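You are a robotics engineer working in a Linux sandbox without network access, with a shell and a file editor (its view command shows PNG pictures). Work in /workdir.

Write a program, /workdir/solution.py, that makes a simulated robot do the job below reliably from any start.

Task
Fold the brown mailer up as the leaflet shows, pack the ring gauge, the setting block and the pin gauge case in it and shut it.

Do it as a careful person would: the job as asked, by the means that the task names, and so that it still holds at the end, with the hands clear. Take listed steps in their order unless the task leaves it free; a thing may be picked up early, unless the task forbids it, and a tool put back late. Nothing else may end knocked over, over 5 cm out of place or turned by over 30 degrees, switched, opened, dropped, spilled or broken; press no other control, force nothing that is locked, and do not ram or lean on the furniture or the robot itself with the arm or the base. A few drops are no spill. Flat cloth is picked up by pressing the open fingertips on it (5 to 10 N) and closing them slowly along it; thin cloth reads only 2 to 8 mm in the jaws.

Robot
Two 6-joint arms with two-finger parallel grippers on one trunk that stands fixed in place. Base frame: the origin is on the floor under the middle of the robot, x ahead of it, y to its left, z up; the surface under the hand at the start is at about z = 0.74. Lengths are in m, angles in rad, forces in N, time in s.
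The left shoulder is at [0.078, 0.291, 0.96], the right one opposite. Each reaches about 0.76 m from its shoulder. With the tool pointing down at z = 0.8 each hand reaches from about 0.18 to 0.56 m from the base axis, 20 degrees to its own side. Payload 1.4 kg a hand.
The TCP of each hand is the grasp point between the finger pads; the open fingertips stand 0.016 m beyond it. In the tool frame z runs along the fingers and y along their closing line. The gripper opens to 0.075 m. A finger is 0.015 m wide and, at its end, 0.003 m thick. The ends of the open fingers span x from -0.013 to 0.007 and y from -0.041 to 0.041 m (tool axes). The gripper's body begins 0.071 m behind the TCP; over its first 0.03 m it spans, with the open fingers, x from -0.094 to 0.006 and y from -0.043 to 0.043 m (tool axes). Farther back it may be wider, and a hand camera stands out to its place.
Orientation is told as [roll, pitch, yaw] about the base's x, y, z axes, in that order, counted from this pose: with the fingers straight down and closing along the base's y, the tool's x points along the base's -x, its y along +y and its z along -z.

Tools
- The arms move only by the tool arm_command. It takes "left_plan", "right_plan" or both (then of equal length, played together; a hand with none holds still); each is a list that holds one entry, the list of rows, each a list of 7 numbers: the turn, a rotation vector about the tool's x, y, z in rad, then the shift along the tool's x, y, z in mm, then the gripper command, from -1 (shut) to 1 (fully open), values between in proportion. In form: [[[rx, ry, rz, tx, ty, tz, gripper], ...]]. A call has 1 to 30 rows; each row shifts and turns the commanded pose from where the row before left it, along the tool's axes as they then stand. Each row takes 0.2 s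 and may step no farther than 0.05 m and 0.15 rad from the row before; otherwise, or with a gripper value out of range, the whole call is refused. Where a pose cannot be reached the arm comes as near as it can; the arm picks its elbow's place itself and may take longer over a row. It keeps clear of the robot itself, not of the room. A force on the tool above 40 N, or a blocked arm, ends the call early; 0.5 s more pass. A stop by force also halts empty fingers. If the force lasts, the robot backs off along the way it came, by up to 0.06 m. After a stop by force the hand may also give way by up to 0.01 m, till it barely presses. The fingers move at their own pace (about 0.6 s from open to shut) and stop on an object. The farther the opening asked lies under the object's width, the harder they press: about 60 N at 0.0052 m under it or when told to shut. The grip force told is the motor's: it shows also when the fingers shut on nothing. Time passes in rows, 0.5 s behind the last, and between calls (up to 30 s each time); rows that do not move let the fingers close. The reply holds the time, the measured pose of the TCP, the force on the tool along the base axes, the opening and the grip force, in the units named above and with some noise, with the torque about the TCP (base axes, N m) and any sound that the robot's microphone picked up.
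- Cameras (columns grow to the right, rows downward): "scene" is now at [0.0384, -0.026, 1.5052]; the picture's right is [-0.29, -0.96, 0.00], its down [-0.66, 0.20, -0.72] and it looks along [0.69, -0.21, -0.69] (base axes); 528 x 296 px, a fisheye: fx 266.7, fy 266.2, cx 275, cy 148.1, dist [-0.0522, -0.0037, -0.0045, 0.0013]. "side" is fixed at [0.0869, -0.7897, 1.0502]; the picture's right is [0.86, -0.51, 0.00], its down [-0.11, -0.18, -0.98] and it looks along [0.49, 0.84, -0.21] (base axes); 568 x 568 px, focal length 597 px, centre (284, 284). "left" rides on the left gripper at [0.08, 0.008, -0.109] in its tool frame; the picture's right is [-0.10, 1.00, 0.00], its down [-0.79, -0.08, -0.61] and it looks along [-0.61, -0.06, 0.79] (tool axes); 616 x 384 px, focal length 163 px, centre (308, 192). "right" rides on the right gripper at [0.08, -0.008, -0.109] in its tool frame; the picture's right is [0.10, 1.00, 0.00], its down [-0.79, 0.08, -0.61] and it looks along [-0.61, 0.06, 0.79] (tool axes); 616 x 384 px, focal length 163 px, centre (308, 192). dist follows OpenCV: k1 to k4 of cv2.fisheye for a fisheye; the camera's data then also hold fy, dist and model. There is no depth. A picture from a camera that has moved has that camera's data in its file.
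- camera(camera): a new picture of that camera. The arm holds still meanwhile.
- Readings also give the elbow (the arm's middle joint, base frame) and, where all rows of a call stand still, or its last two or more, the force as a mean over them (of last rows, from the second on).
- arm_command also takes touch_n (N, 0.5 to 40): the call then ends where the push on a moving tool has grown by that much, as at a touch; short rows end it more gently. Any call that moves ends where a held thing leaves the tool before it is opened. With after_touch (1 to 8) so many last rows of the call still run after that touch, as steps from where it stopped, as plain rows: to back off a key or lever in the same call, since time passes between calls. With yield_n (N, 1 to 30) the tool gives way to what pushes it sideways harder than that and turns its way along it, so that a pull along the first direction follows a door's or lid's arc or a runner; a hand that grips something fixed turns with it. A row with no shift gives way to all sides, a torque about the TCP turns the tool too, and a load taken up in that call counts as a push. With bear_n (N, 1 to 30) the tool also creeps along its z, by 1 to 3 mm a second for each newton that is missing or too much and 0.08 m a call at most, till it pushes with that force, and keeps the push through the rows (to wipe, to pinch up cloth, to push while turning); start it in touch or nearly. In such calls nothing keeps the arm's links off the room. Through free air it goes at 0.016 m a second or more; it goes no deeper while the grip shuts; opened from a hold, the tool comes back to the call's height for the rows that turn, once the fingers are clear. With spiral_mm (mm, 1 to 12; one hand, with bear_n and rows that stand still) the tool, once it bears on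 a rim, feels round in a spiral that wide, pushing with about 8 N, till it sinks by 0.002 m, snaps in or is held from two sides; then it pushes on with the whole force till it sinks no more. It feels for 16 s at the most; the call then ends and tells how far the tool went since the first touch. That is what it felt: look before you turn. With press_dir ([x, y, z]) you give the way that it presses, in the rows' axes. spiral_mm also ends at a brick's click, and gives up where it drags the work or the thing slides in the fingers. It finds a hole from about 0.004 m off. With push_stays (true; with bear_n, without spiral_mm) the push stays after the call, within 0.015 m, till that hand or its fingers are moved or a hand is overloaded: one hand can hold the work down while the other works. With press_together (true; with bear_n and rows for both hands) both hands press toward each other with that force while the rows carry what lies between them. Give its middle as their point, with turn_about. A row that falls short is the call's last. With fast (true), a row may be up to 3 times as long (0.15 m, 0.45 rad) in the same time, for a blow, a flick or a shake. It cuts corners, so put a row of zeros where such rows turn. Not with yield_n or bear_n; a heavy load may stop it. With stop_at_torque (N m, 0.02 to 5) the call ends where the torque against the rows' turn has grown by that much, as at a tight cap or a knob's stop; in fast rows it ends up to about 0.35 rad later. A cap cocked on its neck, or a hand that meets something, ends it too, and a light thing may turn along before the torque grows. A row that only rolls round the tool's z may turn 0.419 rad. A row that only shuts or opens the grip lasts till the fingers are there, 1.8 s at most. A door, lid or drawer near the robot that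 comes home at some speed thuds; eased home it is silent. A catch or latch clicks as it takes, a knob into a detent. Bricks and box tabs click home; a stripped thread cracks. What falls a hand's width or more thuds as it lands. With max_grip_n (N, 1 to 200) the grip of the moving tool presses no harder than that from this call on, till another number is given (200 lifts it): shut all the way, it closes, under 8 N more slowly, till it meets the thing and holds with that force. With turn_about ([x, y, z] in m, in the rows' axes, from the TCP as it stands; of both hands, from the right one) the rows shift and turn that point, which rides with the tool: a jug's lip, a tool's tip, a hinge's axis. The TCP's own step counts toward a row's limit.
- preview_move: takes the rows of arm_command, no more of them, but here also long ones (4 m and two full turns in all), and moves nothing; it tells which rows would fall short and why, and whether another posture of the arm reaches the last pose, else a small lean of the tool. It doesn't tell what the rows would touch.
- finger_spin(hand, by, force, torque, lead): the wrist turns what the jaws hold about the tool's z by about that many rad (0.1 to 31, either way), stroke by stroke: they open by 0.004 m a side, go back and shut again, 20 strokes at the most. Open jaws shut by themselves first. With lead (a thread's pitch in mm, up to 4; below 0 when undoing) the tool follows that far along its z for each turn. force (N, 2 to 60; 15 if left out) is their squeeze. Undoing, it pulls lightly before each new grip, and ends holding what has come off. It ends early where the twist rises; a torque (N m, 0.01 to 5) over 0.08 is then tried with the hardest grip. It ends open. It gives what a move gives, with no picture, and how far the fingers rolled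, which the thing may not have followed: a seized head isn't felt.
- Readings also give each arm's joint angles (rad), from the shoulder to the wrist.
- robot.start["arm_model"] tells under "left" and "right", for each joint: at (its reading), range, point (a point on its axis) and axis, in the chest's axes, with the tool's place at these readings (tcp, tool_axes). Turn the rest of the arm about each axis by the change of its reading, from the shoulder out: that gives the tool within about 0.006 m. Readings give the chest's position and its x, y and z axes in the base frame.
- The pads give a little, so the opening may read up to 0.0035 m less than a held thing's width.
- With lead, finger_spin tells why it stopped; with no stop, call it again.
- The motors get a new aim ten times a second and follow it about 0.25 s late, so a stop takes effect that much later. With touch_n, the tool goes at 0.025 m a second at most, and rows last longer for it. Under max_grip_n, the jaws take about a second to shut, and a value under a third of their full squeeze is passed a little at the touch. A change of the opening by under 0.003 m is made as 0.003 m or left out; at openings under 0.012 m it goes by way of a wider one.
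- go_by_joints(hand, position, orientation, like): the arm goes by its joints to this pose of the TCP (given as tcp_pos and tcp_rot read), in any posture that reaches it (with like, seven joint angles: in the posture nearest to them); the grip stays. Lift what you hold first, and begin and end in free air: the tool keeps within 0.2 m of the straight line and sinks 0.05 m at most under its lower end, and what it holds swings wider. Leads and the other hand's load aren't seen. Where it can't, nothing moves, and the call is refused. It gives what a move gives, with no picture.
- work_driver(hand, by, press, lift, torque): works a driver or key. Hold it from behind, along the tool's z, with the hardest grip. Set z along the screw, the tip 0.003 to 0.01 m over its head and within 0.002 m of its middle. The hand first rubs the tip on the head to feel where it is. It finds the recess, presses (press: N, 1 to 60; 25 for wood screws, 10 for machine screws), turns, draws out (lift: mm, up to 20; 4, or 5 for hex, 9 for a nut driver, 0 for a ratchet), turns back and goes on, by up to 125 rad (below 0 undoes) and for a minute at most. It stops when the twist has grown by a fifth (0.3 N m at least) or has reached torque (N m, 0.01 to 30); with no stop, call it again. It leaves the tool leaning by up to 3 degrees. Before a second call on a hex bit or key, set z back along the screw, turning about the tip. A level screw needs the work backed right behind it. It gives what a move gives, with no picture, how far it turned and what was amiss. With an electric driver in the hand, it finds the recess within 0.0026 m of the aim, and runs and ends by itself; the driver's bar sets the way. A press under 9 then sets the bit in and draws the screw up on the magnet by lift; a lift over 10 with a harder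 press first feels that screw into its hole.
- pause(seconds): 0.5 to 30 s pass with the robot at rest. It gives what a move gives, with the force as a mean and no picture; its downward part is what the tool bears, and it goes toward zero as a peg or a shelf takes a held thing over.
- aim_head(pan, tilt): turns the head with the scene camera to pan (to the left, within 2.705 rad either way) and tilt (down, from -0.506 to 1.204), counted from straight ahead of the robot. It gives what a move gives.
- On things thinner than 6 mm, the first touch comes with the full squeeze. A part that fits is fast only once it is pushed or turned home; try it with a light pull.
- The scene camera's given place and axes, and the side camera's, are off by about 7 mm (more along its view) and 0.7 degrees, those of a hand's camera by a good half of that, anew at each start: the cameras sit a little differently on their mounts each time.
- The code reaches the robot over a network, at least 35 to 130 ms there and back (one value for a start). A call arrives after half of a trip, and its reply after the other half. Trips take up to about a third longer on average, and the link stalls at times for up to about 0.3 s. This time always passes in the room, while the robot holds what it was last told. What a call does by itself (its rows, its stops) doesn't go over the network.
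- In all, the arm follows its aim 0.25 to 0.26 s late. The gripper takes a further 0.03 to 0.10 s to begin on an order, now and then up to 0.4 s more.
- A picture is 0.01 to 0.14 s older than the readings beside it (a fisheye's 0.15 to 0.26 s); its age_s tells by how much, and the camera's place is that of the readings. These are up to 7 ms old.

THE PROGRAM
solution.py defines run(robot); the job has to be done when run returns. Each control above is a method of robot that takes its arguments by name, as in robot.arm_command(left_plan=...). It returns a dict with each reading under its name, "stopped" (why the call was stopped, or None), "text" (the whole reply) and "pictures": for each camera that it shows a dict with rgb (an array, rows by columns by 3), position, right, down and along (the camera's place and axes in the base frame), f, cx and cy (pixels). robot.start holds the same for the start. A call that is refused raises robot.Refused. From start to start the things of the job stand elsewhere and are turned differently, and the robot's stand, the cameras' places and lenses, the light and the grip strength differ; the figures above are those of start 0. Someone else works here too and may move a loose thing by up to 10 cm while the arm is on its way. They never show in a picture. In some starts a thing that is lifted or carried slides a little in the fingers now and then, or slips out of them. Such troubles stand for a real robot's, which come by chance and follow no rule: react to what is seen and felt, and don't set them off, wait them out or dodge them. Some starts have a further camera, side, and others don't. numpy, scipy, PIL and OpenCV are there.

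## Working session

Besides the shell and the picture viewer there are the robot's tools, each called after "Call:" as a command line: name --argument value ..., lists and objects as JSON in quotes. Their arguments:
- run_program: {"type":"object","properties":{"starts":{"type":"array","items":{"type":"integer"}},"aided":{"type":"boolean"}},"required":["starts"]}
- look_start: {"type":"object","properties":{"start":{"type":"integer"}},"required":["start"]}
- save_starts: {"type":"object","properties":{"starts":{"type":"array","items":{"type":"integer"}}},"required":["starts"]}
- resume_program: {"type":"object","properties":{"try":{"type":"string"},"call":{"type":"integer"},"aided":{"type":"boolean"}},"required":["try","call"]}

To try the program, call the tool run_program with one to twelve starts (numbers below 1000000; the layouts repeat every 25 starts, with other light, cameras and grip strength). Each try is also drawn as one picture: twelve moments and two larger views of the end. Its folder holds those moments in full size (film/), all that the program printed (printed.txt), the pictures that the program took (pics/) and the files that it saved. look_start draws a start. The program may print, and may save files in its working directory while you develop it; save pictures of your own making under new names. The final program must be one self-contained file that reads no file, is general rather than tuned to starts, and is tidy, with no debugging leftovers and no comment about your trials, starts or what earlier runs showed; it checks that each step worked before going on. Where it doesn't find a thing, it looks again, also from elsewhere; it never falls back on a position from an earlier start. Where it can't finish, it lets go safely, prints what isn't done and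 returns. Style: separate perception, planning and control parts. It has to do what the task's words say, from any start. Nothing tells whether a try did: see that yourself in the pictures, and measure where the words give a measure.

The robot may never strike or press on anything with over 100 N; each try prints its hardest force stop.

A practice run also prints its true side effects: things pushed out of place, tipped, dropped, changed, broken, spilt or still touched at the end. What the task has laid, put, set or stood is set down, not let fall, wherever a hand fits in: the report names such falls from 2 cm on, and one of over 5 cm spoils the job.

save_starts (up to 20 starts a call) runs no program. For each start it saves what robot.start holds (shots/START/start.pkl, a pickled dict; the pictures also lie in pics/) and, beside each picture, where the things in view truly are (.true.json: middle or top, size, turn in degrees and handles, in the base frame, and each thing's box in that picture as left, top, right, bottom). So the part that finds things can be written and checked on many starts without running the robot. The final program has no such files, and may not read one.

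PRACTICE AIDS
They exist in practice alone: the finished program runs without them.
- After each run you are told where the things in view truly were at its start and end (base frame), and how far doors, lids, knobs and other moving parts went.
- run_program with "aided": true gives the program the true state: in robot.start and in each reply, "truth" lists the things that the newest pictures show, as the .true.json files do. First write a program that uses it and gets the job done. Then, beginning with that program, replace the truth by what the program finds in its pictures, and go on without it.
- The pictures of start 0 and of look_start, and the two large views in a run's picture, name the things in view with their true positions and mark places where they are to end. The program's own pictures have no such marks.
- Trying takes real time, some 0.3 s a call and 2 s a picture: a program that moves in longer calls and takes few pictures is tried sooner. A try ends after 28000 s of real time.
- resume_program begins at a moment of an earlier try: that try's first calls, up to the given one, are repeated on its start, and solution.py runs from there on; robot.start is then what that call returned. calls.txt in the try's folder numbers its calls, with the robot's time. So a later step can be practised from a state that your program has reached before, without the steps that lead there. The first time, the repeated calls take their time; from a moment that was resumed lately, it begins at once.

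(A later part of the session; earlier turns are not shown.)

Call:
run_program --starts '[28,29,31,33,34,39]' --aided true

```text
start 28: the program crashed; ended at 939 s after 422 calls; force stops 2, the hardest at 40 N; side effects: none; picture: runs/110_start28/film.png
truly, at the start (base frame, m): brown mailer middle [0.349, -0.005, 0.741], turned -98.0 degrees; ring gauge middle [0.485, 0.338, 0.748], turned -25.0 degrees; brown mailer inside top [0.353, -0.005, 0.743], turned -98.0 degrees; setting block middle [0.506, 0.159, 0.748], turned 115.0 degrees; pin gauge case middle [0.476, -0.406, 0.748], turned 40.0 degrees; brown mailer left front ear middle [0.271, 0.136, 0.741], turned to -0.0 degrees (shut 90.0, open 0.0); brown mailer left outer wall middle [0.369, 0.134, 0.741], turned to 0.0 degrees (shut 90.0, open 0.0); brown mailer left wall top middle [0.375, 0.173, 0.741], turned to 0.0 degrees (shut 90.0, open 0.0); brown mailer left inner wall middle [0.38, 0.212, 0.741], turned to 0.0 degrees (shut 90.0, open 0.0); brown mailer front wall middle [0.252, 0.01, 0.741], turned to 0.0 degrees (shut 90.0, open 0.0); brown mailer left back ear middle [0.463, 0.108, 0.741], turned to 0.0 degrees (shut 90.0, open 0.0); brown mailer right front ear middle [0.235, -0.117, 0.741], turned to -0.0 degrees (shut 90.0, open 0.0); brown mailer back wall middle [0.446, -0.019, 0.741], turned to -0.0 degrees (shut 90.0, open 0.0); brown mailer right outer wall middle [0.329, -0.143, 0.741], turned to -0.0 degrees (shut 90.0, open 0.0); brown mailer right wall top middle [0.323, -0.182, 0.741], turned to 0.0 degrees (shut 90.0, open 0.0); brown mailer right inner wall middle [0.317, -0.221, 0.741], turned to 0.0 degrees (shut 90.0, open 0.0)
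truly, at the end (base frame, m): brown mailer middle [0.409, 0.001, 0.741], turned -99.0 degrees; ring gauge middle [0.485, 0.338, 0.748], turned -25.0 degrees; brown mailer inside top [0.413, 0.0, 0.743], turned -99.0 degrees; setting block middle [0.402, -0.003, 0.751], turned 172.0 degrees; pin gauge case middle [0.476, -0.406, 0.748], turned 40.0 degrees; brown mailer lid middle [0.473, -0.009, 0.874], turned to -1.4 degrees (shut 90.0, open 0.0); brown mailer front wall middle [0.348, 0.011, 0.778], turned to 89.2 degrees (shut 90.0, open 0.0); brown mailer right wall top middle [0.393, -0.098, 0.814], turned to 93.8 degrees (shut 90.0, open 0.0); brown mailer back wall middle [0.47, -0.009, 0.778], turned to 89.1 degrees (shut 90.0, open 0.0); brown mailer left wall top middle [0.425, 0.1, 0.815], turned to 80.3 degrees (shut 90.0, open 0.0); brown mailer right inner wall middle [0.394, -0.094, 0.778], turned to 85.6 degrees (shut 90.0, open 0.0); brown mailer tuck flap middle [0.477, -0.01, 0.967], turned to 0.2 degrees (shut 90.0, open 0.0); brown mailer right outer wall middle [0.393, -0.101, 0.778], turned to 89.6 degrees (shut 90.0, open 0.0); brown mailer right front ear middle [0.359, -0.093, 0.777], turned to 89.5 degrees (shut 90.0, open 0.0); brown mailer left inner wall middle [0.424, 0.096, 0.78], turned to 99.1 degrees (shut 90.0, open 0.0); brown mailer right back ear middle [0.427, -0.103, 0.777], turned to 89.5 degrees (shut 90.0, open 0.0)
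truly, parts that move: brown mailer left front ear turns from 90 (shut) to 0 (open) degrees: -0 at the start, -17.3 to 172 on the way, 89.6 at the end; brown mailer left outer wall turns from 90 (shut) to 0 (open) degrees: 0 at the start, -0.5 to 93.4 on the way, 89.7 at the end; brown mailer left wall top turns from 90 (shut) to 0 (open) degrees: 0 at the start, -0.7 to 81.9 on the way, 80.3 at the end; brown mailer left inner wall turns from 90 (shut) to 0 (open) degrees: 0 at the start, -0.4 to 122.9 on the way, 99.1 at the end; brown mailer front wall turns from 90 (shut) to 0 (open) degrees: 0 at the start, 0 to 144 on the way, 89.2 at the end; brown mailer left back ear turns from 90 (shut) to 0 (open) degrees: 0 at the start, -25.8 to 172 on the way, 89.6 at the end; brown mailer right front ear turns from 90 (shut) to 0 (open) degrees: -0 at the start, -17.3 to 172 on the way, 89.5 at the end; brown mailer back wall turns from 90 (shut) to 0 (open) degrees: -0 at the start, -0.4 to 146.9 on the way, 89.1 at the end
Trying again: a move fell short: stopped in row 3 (right hand): the force on the tool passed its limit at 40 N (the readings are from after the stop); the commanded pose is now the measured one
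Trying again: a move fell short: stopped in row 5 (right hand): the force on the tool passed its limit at 40 N (the readings are from after the stop); the commanded pose is now the measured one
Traceback (most recent call last):
  File "solution.py", line 2003, in run
    try: step()
         ~~~~^^
  File "solution.py", line 1457, in <lambda>
    *((f'pack the {name}', lambda name=name: self.pack(name)) for name in GAUGES),
                                             ~~~~~~~~~^^^^^^
  File "solution.py", line 1821, in pack
    self.attempt(carry)
    ~~~~~~~~~~~~^^^^^^^
  File "solution.py", line 1567, in attempt
    action()
    ~~~~~~^^
  File "solution.py", line 1816, in carry
    self.gauges[name] = self.seek_in_tray(name, hand) or self.box.then(flat_frame(0, SLOTS[name], 0))
                        ~~~~~~~~~~~~~~~~~^^^^^^^^^^^^
  File "solution.py", line 1975, in seek_in_tray
    found = super().seek_in_tray(name, hand); spy = s.robot
  File "solution.py", line 1493, in seek_in_tray
    self.do(hand, [Stroke(30, OVER_TRAY[abs(self.in_box(hand).tip[1]) < WALL_Y:])])
                              ~~~~~~~~~^^^^^^^^^^^^^^^^^^^^^^^^^^^^^^^^^^^^^^^^^
TypeError: slice indices must be integers or None or have an __index__ method

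start 29: the program crashed; ended at 831 s after 368 calls; force stops 0; side effects: none; picture: runs/110_start29/film.png
truly, at the start (base frame, m): brown mailer middle [0.376, -0.001, 0.741], turned -82.0 degrees; ring gauge middle [0.259, 0.26, 0.748], turned -92.0 degrees; brown mailer inside top [0.38, -0.001, 0.743], turned -82.0 degrees; setting block middle [0.438, 0.394, 0.748], turned 144.0 degrees; pin gauge case middle [0.447, -0.425, 0.748], turned -156.0 degrees; brown mailer left wall top middle [0.351, 0.177, 0.741], turned to 0.0 degrees (shut 90.0, open 0.0); brown mailer left inner wall middle [0.346, 0.216, 0.741], turned to 0.0 degrees (shut 90.0, open 0.0); brown mailer left outer wall middle [0.357, 0.137, 0.741], turned to -0.0 degrees (shut 90.0, open 0.0); brown mailer left back ear middle [0.454, 0.138, 0.741], turned to 0.0 degrees (shut 90.0, open 0.0); brown mailer left front ear middle [0.263, 0.111, 0.741], turned to -0.0 degrees (shut 90.0, open 0.0); brown mailer right front ear middle [0.298, -0.141, 0.741], turned to 0.0 degrees (shut 90.0, open 0.0); brown mailer front wall middle [0.279, -0.015, 0.741], turned to 0.0 degrees (shut 90.0, open 0.0); brown mailer left lid wing middle [0.552, 0.144, 0.742], turned to 0.0 degrees (shut 90.0, open 0.0); brown mailer back wall middle [0.473, 0.012, 0.741], turned to 0.0 degrees (shut 90.0, open 0.0); brown mailer right outer wall middle [0.396, -0.14, 0.741], turned to -0.0 degrees (shut 90.0, open 0.0); brown mailer right wall top middle [0.401, -0.179, 0.741], turned to 0.0 degrees (shut 90.0, open 0.0)
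truly, at the end (base frame, m): brown mailer middle [0.391, 0.002, 0.741], turned -92.0 degrees; ring gauge middle [0.348, 0.455, 0.748], turned -141.0 degrees; brown mailer inside top [0.395, 0.002, 0.743], turned -92.0 degrees; setting block middle [0.404, -0.001, 0.751], turned 179.0 degrees; pin gauge case middle [0.447, -0.425, 0.748], turned -156.0 degrees; brown mailer lid middle [0.473, -0.001, 0.871], turned to -17.9 degrees (shut 90.0, open 0.0); brown mailer front wall middle [0.329, 0.004, 0.778], turned to 89.1 degrees (shut 90.0, open 0.0); brown mailer right wall top middle [0.388, -0.098, 0.814], turned to 93.9 degrees (shut 90.0, open 0.0); brown mailer back wall middle [0.453, 0.0, 0.778], turned to 89.0 degrees (shut 90.0, open 0.0); brown mailer left wall top middle [0.395, 0.102, 0.814], turned to 93.1 degrees (shut 90.0, open 0.0); brown mailer right inner wall middle [0.388, -0.094, 0.778], turned to 85.6 degrees (shut 90.0, open 0.0); brown mailer left inner wall middle [0.395, 0.098, 0.778], turned to 86.3 degrees (shut 90.0, open 0.0); brown mailer right outer wall middle [0.388, -0.102, 0.778], turned to 89.6 degrees (shut 90.0, open 0.0); brown mailer right front ear middle [0.353, -0.097, 0.777], turned to 89.5 degrees (shut 90.0, open 0.0); brown mailer left outer wall middle [0.395, 0.105, 0.778], turned to 89.6 degrees (shut 90.0, open 0.0); brown mailer right back ear middle [0.422, -0.099, 0.777], turned to 89.5 degrees (shut 90.0, open 0.0)
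truly, parts that move: brown mailer left wall top turns from 90 (shut) to 0 (open) degrees: 0 at the start, -0.7 to 94.6 on the way, 93.1 at the end; brown mailer left inner wall turns from 90 (shut) to 0 (open) degrees: 0 at the start, 0 to 113.8 on the way, 86.3 at the end; brown mailer left outer wall turns from 90 (shut) to 0 (open) degrees: -0 at the start, -0.3 to 90.5 on the way, 89.6 at the end; brown mailer left back ear turns from 90 (shut) to 0 (open) degrees: 0 at the start, -26.7 to 172 on the way, 89.5 at the end; brown mailer left front ear turns from 90 (shut) to 0 (open) degrees: -0 at the start, -17.1 to 172 on the way, 89.5 at the end; brown mailer right front ear turns from 90 (shut) to 0 (open) degrees: 0 at the start, -17.1 to 172 on the way, 89.5 at the end; brown mailer front wall turns from 90 (shut) to 0 (open) degrees: 0 at the start, 0 to 144 on the way, 89.1 at the end; brown mailer left lid wing turns from 90 (shut) to 0 (open) degrees: 0 at the start, -36.8 to 50.1 on the way, 2.3 at the end
Traceback (most recent call last):
  File "solution.py", line 2003, in run
    try: step()
         ~~~~^^
  File "solution.py", line 1457, in <lambda>
    *((f'pack the {name}', lambda name=name: self.pack(name)) for name in GAUGES),
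                                             ~~~~~~~~~^^^^^^
  File "solution.py", line 1821, in pack
    self.attempt(carry)
    ~~~~~~~~~~~~^^^^^^^
  File "solution.py", line 1567, in attempt
    action()
    ~~~~~~^^
  File "solution.py", line 1816, in carry
    self.gauges[name] = self.seek_in_tray(name, hand) or self.box.then(flat_frame(0, SLOTS[name], 0))
                        ~~~~~~~~~~~~~~~~~^^^^^^^^^^^^
  File "solution.py", line 1975, in seek_in_tray
    found = super().seek_in_tray(name, hand); spy = s.robot
  File "solution.py", line 1493, in seek_in_tray
    self.do(hand, [Stroke(30, OVER_TRAY[abs(self.in_box(hand).tip[1]) < WALL_Y:])])
                              ~~~~~~~~~^^^^^^^^^^^^^^^^^^^^^^^^^^^^^^^^^^^^^^^^^
TypeError: slice indices must be integers or None or have an __index__ method

start 31: the program ran to its end; ended at 788 s after 345 calls; force stops 0; side effects: none; picture: runs/110_start31/film.png
truly, at the start (base frame, m): brown mailer middle [0.417, 0.023, 0.741], turned -103.0 degrees; ring gauge middle [0.493, 0.34, 0.748], turned 89.0 degrees; brown mailer inside top [0.421, 0.022, 0.743], turned -103.0 degrees; setting block middle [0.592, 0.166, 0.748], turned -156.0 degrees; pin gauge case middle [0.382, -0.516, 0.748], turned 33.0 degrees; brown mailer left front ear middle [0.352, 0.169, 0.741], turned to -0.0 degrees (shut 90.0, open 0.0); brown mailer right front ear middle [0.293, -0.079, 0.741], turned to 0.0 degrees (shut 90.0, open 0.0); brown mailer right wall top middle [0.375, -0.152, 0.742], turned to 0.0 degrees (shut 90.0, open 0.0); brown mailer right outer wall middle [0.385, -0.113, 0.742], turned to 0.0 degrees (shut 90.0, open 0.0); brown mailer right inner wall middle [0.366, -0.19, 0.742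], turned to 0.0 degrees (shut 90.0, open 0.0); brown mailer left outer wall middle [0.449, 0.159, 0.741], turned to 0.0 degrees (shut 90.0, open 0.0); brown mailer left wall top middle [0.459, 0.198, 0.741], turned to 0.0 degrees (shut 90.0, open 0.0); brown mailer left inner wall middle [0.468, 0.236, 0.741], turned to 0.0 degrees (shut 90.0, open 0.0); brown mailer front wall middle [0.322, 0.045, 0.741], turned to 0.0 degrees (shut 90.0, open 0.0); brown mailer right back ear middle [0.482, -0.124, 0.742], turned to 0.0 degrees (shut 90.0, open 0.0); brown mailer left back ear middle [0.541, 0.125, 0.741], turned to -0.0 degrees (shut 90.0, open 0.0)
truly, at the end (base frame, m): brown mailer middle [0.387, 0.004, 0.741], turned -90.0 degrees; ring gauge middle [0.493, 0.34, 0.748], turned 89.0 degrees; brown mailer inside top [0.391, 0.004, 0.743], turned -90.0 degrees; setting block middle [0.597, 0.161, 0.748], turned -145.0 degrees; pin gauge case middle [0.382, -0.516, 0.748], turned 33.0 degrees; brown mailer right lid wing middle [0.472, -0.115, 0.871], turned to -0.3 degrees (shut 90.0, open 0.0); brown mailer left lid wing middle [0.469, 0.124, 0.871], turned to 3.3 degrees (shut 90.0, open 0.0); brown mailer right wall top middle [0.388, -0.096, 0.814], turned to 93.9 degrees (shut 90.0, open 0.0); brown mailer left wall top middle [0.387, 0.104, 0.815], turned to 90.0 degrees (shut 90.0, open 0.0); brown mailer right outer wall middle [0.388, -0.099, 0.778], turned to 89.6 degrees (shut 90.0, open 0.0); brown mailer left outer wall middle [0.387, 0.108, 0.778], turned to 89.6 degrees (shut 90.0, open 0.0); brown mailer right front ear middle [0.354, -0.096, 0.777], turned to 89.5 degrees (shut 90.0, open 0.0); brown mailer right inner wall middle [0.388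, -0.092, 0.778], turned to 85.6 degrees (shut 90.0, open 0.0); brown mailer right back ear middle [0.423, -0.096, 0.777], turned to 89.5 degrees (shut 90.0, open 0.0); brown mailer left front ear middle [0.352, 0.104, 0.777], turned to 89.5 degrees (shut 90.0, open 0.0); brown mailer left inner wall middle [0.387, 0.101, 0.779], turned to 89.5 degrees (shut 90.0, open 0.0)
truly, parts that move: brown mailer left front ear turns from 90 (shut) to 0 (open) degrees: -0 at the start, -17.1 to 172 on the way, 89.5 at the end; brown mailer right front ear turns from 90 (shut) to 0 (open) degrees: 0 at the start, -17.1 to 172 on the way, 89.5 at the end; brown mailer right wall top turns from 90 (shut) to 0 (open) degrees: 0 at the start, -0.8 to 99.8 on the way, 93.9 at the end; brown mailer right outer wall turns from 90 (shut) to 0 (open) degrees: 0 at the start, -3.8 to 90.3 on the way, 89.6 at the end; brown mailer right inner wall turns from 90 (shut) to 0 (open) degrees: 0 at the start, 0 to 107.2 on the way, 85.6 at the end; brown mailer left outer wall turns from 90 (shut) to 0 (open) degrees: 0 at the start, -0.3 to 90.5 on the way, 89.6 at the end; brown mailer left wall top turns from 90 (shut) to 0 (open) degrees: 0 at the start, -0.7 to 91.1 on the way, 90 at the end; brown mailer left inner wall turns from 90 (shut) to 0 (open) degrees: 0 at the start, 0 to 111.7 on the way, 89.5 at the end
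Could not pack the setting block: the setting block could not be packed

start 33: the program ran to its end; ended at 125 s after 87 calls; force stops 0; side effects: none; picture: runs/110_start33/film.png
truly, at the start (base frame, m): brown mailer middle [0.291, 0.031, 0.741], turned -111.0 degrees; ring gauge middle [0.487, 0.234, 0.748], turned -138.0 degrees; brown mailer inside top [0.295, 0.029, 0.743], turned -111.0 degrees; setting block middle [0.495, 0.388, 0.748], turned 28.0 degrees; pin gauge case middle [0.47, -0.29, 0.748], turned 159.0 degrees; brown mailer right outer wall middle [0.241, -0.1, 0.741], turned to -0.0 degrees (shut 90.0, open 0.0); brown mailer right back ear middle [0.336, -0.123, 0.741], turned to 0.0 degrees (shut 90.0, open 0.0); brown mailer right wall top middle [0.227, -0.137, 0.741], turned to 0.0 degrees (shut 90.0, open 0.0); brown mailer back wall middle [0.383, -0.004, 0.741], turned to -0.0 degrees (shut 90.0, open 0.0); brown mailer right front ear middle [0.155, -0.054, 0.741], turned to -0.0 degrees (shut 90.0, open 0.0); brown mailer front wall middle [0.2, 0.066, 0.741], turned to 0.0 degrees (shut 90.0, open 0.0); brown mailer left inner wall middle [0.37, 0.235, 0.741], turned to 0.0 degrees (shut 90.0, open 0.0); brown mailer left wall top middle [0.356, 0.199, 0.741], turned to 0.0 degrees (shut 90.0, open 0.0); brown mailer right inner wall middle [0.213, -0.174, 0.741], turned to 0.0 degrees (shut 90.0, open 0.0); brown mailer left outer wall middle [0.341, 0.161, 0.741], turned to 0.0 degrees (shut 90.0, open 0.0); brown mailer left front ear middle [0.247, 0.184, 0.741], turned to -0.0 degrees (shut 90.0, open 0.0)
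truly, at the end (base frame, m): brown mailer middle [0.291, 0.031, 0.741], turned -111.0 degrees; ring gauge middle [0.578, 0.319, 0.748], turned -135.0 degrees; brown mailer inside top [0.295, 0.029, 0.743], turned -111.0 degrees; setting block middle [0.495, 0.388, 0.748], turned 28.0 degrees; pin gauge case middle [0.47, -0.377, 0.748], turned 169.0 degrees; brown mailer left inner wall middle [0.37, 0.235, 0.741], turned to 0.0 degrees (shut 90.0, open 0.0); brown mailer left wall top middle [0.356, 0.199, 0.741], turned to 0.0 degrees (shut 90.0, open 0.0); brown mailer left outer wall middle [0.341, 0.161, 0.741], turned to 0.0 degrees (shut 90.0, open 0.0); brown mailer right inner wall middle [0.213, -0.174, 0.741], turned to 0.0 degrees (shut 90.0, open 0.0); brown mailer right wall top middle [0.227, -0.137, 0.741], turned to 0.0 degrees (shut 90.0, open 0.0); brown mailer left front ear middle [0.247, 0.184, 0.741], turned to -0.0 degrees (shut 90.0, open 0.0); brown mailer left back ear middle [0.427, 0.115, 0.741], turned to 0.0 degrees (shut 90.0, open 0.0); brown mailer right outer wall middle [0.241, -0.1, 0.741], turned to -0.0 degrees (shut 90.0, open 0.0); brown mailer right back ear middle [0.336, -0.123, 0.741], turned to 0.0 degrees (shut 90.0, open 0.0); brown mailer right front ear middle [0.155, -0.054, 0.741], turned to -0.0 degrees (shut 90.0, open 0.0); brown mailer left lid wing middle [0.516, 0.073, 0.741], turned to 0.0 degrees (shut 90.0, open 0.0)
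truly, parts that move: brown mailer right outer wall turns from 90 (shut) to 0 (open) degrees: -0 at the start, -0 to -0 on the way, -0 at the end; brown mailer right back ear turns from 90 (shut) to 0 (open) degrees: 0 at the start, 0 to 0 on the way, 0 at the end; brown mailer right wall top turns from 90 (shut) to 0 (open) degrees: 0 at the start, 0 to 0 on the way, 0 at the end; brown mailer back wall turns from 90 (shut) to 0 (open) degrees: -0 at the start, -0 to -0 on the way, -0 at the end; brown mailer right front ear turns from 90 (shut) to 0 (open) degrees: -0 at the start, -0 to -0 on the way, -0 at the end; brown mailer front wall turns from 90 (shut) to 0 (open) degrees: 0 at the start, 0 to 0 on the way, 0 at the end; brown mailer left inner wall turns from 90 (shut) to 0 (open) degrees: 0 at the start, 0 to 0 on the way, 0 at the end; brown mailer left wall top turns from 90 (shut) to 0 (open) degrees: 0 at the start, 0 to 0 on the way, 0 at the end
Could not clear the gauges out of the way: a move fell short: out of reach

start 34: the program crashed; ended at 810 s after 354 calls; force stops 0; side effects: none; picture: runs/110_start34/film.png
truly, at the start (base frame, m): brown mailer middle [0.318, 0.057, 0.741], turned -96.0 degrees; ring gauge middle [0.341, 0.346, 0.748], turned -25.0 degrees; brown mailer inside top [0.322, 0.057, 0.743], turned -96.0 degrees; setting block middle [0.521, 0.23, 0.748], turned -82.0 degrees; pin gauge case middle [0.502, -0.295, 0.748], turned 153.0 degrees; brown mailer left wall top middle [0.336, 0.236, 0.741], turned to 0.0 degrees (shut 90.0, open 0.0); brown mailer left outer wall middle [0.332, 0.196, 0.741], turned to 0.0 degrees (shut 90.0, open 0.0); brown mailer left inner wall middle [0.34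, 0.275, 0.741], turned to 0.0 degrees (shut 90.0, open 0.0); brown mailer left back ear middle [0.427, 0.174, 0.741], turned to 0.0 degrees (shut 90.0, open 0.0); brown mailer right outer wall middle [0.304, -0.082, 0.741], turned to -0.0 degrees (shut 90.0, open 0.0); brown mailer right front ear middle [0.209, -0.06, 0.741], turned to -0.0 degrees (shut 90.0, open 0.0); brown mailer left front ear middle [0.234, 0.194, 0.741], turned to -0.0 degrees (shut 90.0, open 0.0); brown mailer right wall top middle [0.3, -0.122, 0.741], turned to 0.0 degrees (shut 90.0, open 0.0); brown mailer front wall middle [0.22, 0.067, 0.741], turned to 0.0 degrees (shut 90.0, open 0.0); brown mailer left lid wing middle [0.523, 0.156, 0.741], turned to 0.0 degrees (shut 90.0, open 0.0); brown mailer right inner wall middle [0.296, -0.161, 0.741], turned to 0.0 degrees (shut 90.0, open 0.0)
truly, at the end (base frame, m): brown mailer middle [0.38, 0.004, 0.741], turned -93.0 degrees; ring gauge middle [0.341, 0.346, 0.748], turned -25.0 degrees; brown mailer inside top [0.384, 0.004, 0.743], turned -93.0 degrees; setting block middle [0.377, 0.002, 0.751], turned -2.0 degrees; pin gauge case middle [0.503, -0.394, 0.748], turned 169.0 degrees; brown mailer lid middle [0.464, 0.0, 0.87], turned to -20.8 degrees (shut 90.0, open 0.0); brown mailer front wall middle [0.318, 0.007, 0.778], turned to 89.2 degrees (shut 90.0, open 0.0); brown mailer right wall top middle [0.375, -0.096, 0.814], turned to 93.8 degrees (shut 90.0, open 0.0); brown mailer back wall middle [0.442, 0.001, 0.778], turned to 89.1 degrees (shut 90.0, open 0.0); brown mailer left wall top middle [0.384, 0.104, 0.814], turned to 91.7 degrees (shut 90.0, open 0.0); brown mailer right inner wall middle [0.375, -0.092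, 0.778], turned to 85.6 degrees (shut 90.0, open 0.0); brown mailer right outer wall middle [0.375, -0.099, 0.778], turned to 89.6 degrees (shut 90.0, open 0.0); brown mailer left inner wall middle [0.384, 0.1, 0.778], turned to 87.8 degrees (shut 90.0, open 0.0); brown mailer right front ear middle [0.341, -0.094, 0.777], turned to 89.5 degrees (shut 90.0, open 0.0); brown mailer right back ear middle [0.409, -0.098, 0.777], turned to 89.5 degrees (shut 90.0, open 0.0); brown mailer left outer wall middle [0.384, 0.107, 0.778], turned to 89.6 degrees (shut 90.0, open 0.0)
truly, parts that move: brown mailer left wall top turns from 90 (shut) to 0 (open) degrees: 0 at the start, -0.7 to 92.8 on the way, 91.7 at the end; brown mailer left outer wall turns from 90 (shut) to 0 (open) degrees: 0 at the start, 0 to 90.4 on the way, 89.6 at the end; brown mailer left inner wall turns from 90 (shut) to 0 (open) degrees: 0 at the start, -0.1 to 122.2 on the way, 87.8 at the end; brown mailer left back ear turns from 90 (shut) to 0 (open) degrees: 0 at the start, -26.4 to 172 on the way, 89.5 at the end; brown mailer right outer wall turns from 90 (shut) to 0 (open) degrees: -0 at the start, -2.3 to 90.3 on the way, 89.6 at the end; brown mailer right front ear turns from 90 (shut) to 0 (open) degrees: -0 at the start, -19 to 172 on the way, 89.5 at the end; brown mailer left front ear turns from 90 (shut) to 0 (open) degrees: -0 at the start, -19 to 172 on the way, 89.5 at the end; brown mailer right wall top turns from 90 (shut) to 0 (open) degrees: 0 at the start, -0.9 to 99.7 on the way, 93.8 at the end
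Traceback (most recent call last):
  File "solution.py", line 2003, in run
    try: step()
         ~~~~^^
  File "solution.py", line 1457, in <lambda>
    *((f'pack the {name}', lambda name=name: self.pack(name)) for name in GAUGES),
                                             ~~~~~~~~~^^^^^^
  File "solution.py", line 1821, in pack
    self.attempt(carry)
    ~~~~~~~~~~~~^^^^^^^
  File "solution.py", line 1567, in attempt
    action()
    ~~~~~~^^
  File "solution.py", line 1816, in carry
    self.gauges[name] = self.seek_in_tray(name, hand) or self.box.then(flat_frame(0, SLOTS[name], 0))
                        ~~~~~~~~~~~~~~~~~^^^^^^^^^^^^
  File "solution.py", line 1975, in seek_in_tray
    found = super().seek_in_tray(name, hand); spy = s.robot
  File "solution.py", line 1493, in seek_in_tray
    self.do(hand, [Stroke(30, OVER_TRAY[abs(self.in_box(hand).tip[1]) < WALL_Y:])])
                              ~~~~~~~~~^^^^^^^^^^^^^^^^^^^^^^^^^^^^^^^^^^^^^^^^^
TypeError: slice indices must be integers or None or have an __index__ method

start 39: the program ran to its end; ended at 698 s after 339 calls; force stops 1, the hardest at 40 N; side effects: mailer front is still touched; mailer lid is still touched; mailer left side is still touched; mailer left roll is still touched; mailer left inner is still touched; picture: runs/110_start39/film.png
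truly, at the start (base frame, m): brown mailer middle [0.433, 0.025, 0.741], turned -96.0 degrees; ring gauge middle [0.622, 0.32, 0.748], turned 59.0 degrees; brown mailer inside top [0.437, 0.025, 0.743], turned -96.0 degrees; setting block middle [0.663, 0.247, 0.748], turned -171.0 degrees; pin gauge case middle [0.735, -0.171, 0.748], turned 7.0 degrees; brown mailer left front ear middle [0.351, 0.163, 0.741], turned to -0.0 degrees (shut 90.0, open 0.0); brown mailer left outer wall middle [0.448, 0.164, 0.741], turned to 0.0 degrees (shut 90.0, open 0.0); brown mailer left wall top middle [0.453, 0.204, 0.741], turned to 0.0 degrees (shut 90.0, open 0.0); brown mailer left inner wall middle [0.457, 0.243, 0.741], turned to 0.0 degrees (shut 90.0, open 0.0); brown mailer front wall middle [0.336, 0.036, 0.741], turned to 0.0 degrees (shut 90.0, open 0.0); brown mailer right front ear middle [0.323, -0.091, 0.741], turned to -0.0 degrees (shut 90.0, open 0.0); brown mailer left back ear middle [0.543, 0.141, 0.741], turned to 0.0 degrees (shut 90.0, open 0.0); brown mailer right outer wall middle [0.417, -0.114, 0.741], turned to -0.0 degrees (shut 90.0, open 0.0); brown mailer right wall top middle [0.413, -0.154, 0.741], turned to 0.0 degrees (shut 90.0, open 0.0); brown mailer right inner wall middle [0.409, -0.193, 0.741], turned to 0.0 degrees (shut 90.0, open 0.0); brown mailer back wall middle [0.531, 0.014, 0.741], turned to -0.0 degrees (shut 90.0, open 0.0)
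truly, at the end (base frame, m): brown mailer middle [0.268, 0.358, 0.741], turned 10.0 degrees; ring gauge middle [0.599, 0.408, 0.748], turned 48.0 degrees; setting block middle [0.614, 0.419, 0.764], turned -169.0 degrees; pin gauge case middle [0.735, -0.171, 0.748], turned 7.0 degrees; brown mailer left inner wall middle [0.199, 0.343, 0.915], turned to 93.2 degrees (shut 90.0, open 0.0); brown mailer left wall top middle [0.234, 0.353, 0.917], turned to -2.0 degrees (shut 90.0, open 0.0); brown mailer left outer wall middle [0.238, 0.353, 0.877], turned to -7.4 degrees (shut 90.0, open 0.0); brown mailer left back ear middle [0.216, 0.289, 0.831], turned to 84.2 degrees (shut 90.0, open 0.0); brown mailer left front ear middle [0.203, 0.376, 0.829], turned to 89.4 degrees (shut 90.0, open 0.0); brown mailer left lid wing middle [0.181, 0.188, 0.835], turned to -3.5 degrees (shut 90.0, open 0.0); brown mailer back wall middle [0.259, 0.273, 0.735], turned to 60.6 degrees (shut 90.0, open 0.0); brown mailer front wall middle [0.219, 0.406, 0.73], turned to 92.1 degrees (shut 90.0, open 0.0); brown mailer lid middle [0.209, 0.194, 0.719], turned to -19.2 degrees (shut 90.0, open 0.0); brown mailer tuck flap middle [0.17, 0.111, 0.705], turned to -0.3 degrees (shut 90.0, open 0.0); brown mailer right back ear middle [0.266, 0.298, 0.634], turned to 89.5 degrees (shut 90.0, open 0.0); brown mailer right front ear middle [0.253, 0.384, 0.635], turned to 89.2 degrees (shut 90.0, open 0.0)
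truly, parts that move: brown mailer left front ear turns from 90 (shut) to 0 (open) degrees: -0 at the start, -16.5 to 172 on the way, 89.4 at the end; brown mailer left outer wall turns from 90 (shut) to 0 (open) degrees: 0 at the start, -9.6 to 90.5 on the way, -7.4 at the end; brown mailer left wall top turns from 90 (shut) to 0 (open) degrees: 0 at the start, -6 to 78.6 on the way, -2 at the end; brown mailer left inner wall turns from 90 (shut) to 0 (open) degrees: 0 at the start, 0 to 112.8 on the way, 93.2 at the end; brown mailer front wall turns from 90 (shut) to 0 (open) degrees: 0 at the start, 0 to 143.7 on the way, 92.1 at the end; brown mailer right front ear turns from 90 (shut) to 0 (open) degrees: -0 at the start, -16.5 to 172 on the way, 89.2 at the end; brown mailer left back ear turns from 90 (shut) to 0 (open) degrees: 0 at the start, -27.5 to 172 on the way, 84.2 at the end; brown mailer right outer wall turns from 90 (shut) to 0 (open) degrees: -0 at the start, -1.2 to 5.6 on the way, 5.6 at the end
Trying again: a move fell short: stopped in row 2 (left hand): the force on the tool passed its limit at 40 N (the readings are from after the stop); the commanded pose is now the measured one
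Trying again: a move fell short: out of reach
Could not lock the left side wall: too much went wrong; at last a move fell short: out of reach
```

```bash
cd /workdir && wc -l src/*.py && ls && cat dev/s.sh && cat dev/l.sh && cat dev/b.sh
```

```text
  148 src/a_kin.py
  123 src/b_model.py
  222 src/c_see.py
  105 src/c_see2.py
   60 src/c_see3.py
  509 src/d_plan.py
   99 src/d_plan2.py
  157 src/e_control.py
  459 src/f_job.py
 1882 total
dev
pics
runs
shots
solution.py
src
start0
#!/bin/bash
# s.sh RUN: one-glance summary of all starts of a run
for d in /workdir/runs/$1_start*; do echo "== $(basename $d): $(grep -c 'click' $d/log.txt) click calls; ridge cycles $(awk '/== lock the left/{k=1} /== lock the right/{k=2} /38 -?110 17.*w1[5-9] /{n[k]++} END{print n[1] "," n[2]}' $d/log.txt)"
grep -E '^(\* (PRINT|CRASH|end|tray)|!! )' $d/log.txt | grep -v -e "heard: click" -e "PRINT DONE" | sed -E 's/; the commanded.*//; s/ (L|R)(fe|be|o)=(89|90)//g' | cut -c1-150; done
#!/bin/bash
# l.sh RUN START [from to]: brief log, or all lines of calls from..to
d=$(ls -d /workdir/runs/$1_start$2)
if [ -z "$3" ]; then grep -E '^(\*|!!)' $d/log.txt | cut -c1-220; else awk -v a=$3 -v b=$4 '{ if (match($0,/^#[0-9]+/)) n=substr($0,2,RLENGTH-1)+0; if (n>=a && n<=b) print }' $d/log.txt | cut -c1-260; fi
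#!/bin/bash
# b.sh final | b.sh TRUTH(0/1) ["stop after step"] [experiment file]
cd /workdir; export LC_ALL=C
if [ "$1" = final ]; then cat src/*.py > solution.py; else (cat src/*.py; echo "USE_TRUTH, STOP_AFTER = $1, '$2'"; cat dev/hooks.py $3) > solution.py; fi
python3 -c "import ast;ast.parse(open('/workdir/solution.py').read())"; wc -l solution.py
```

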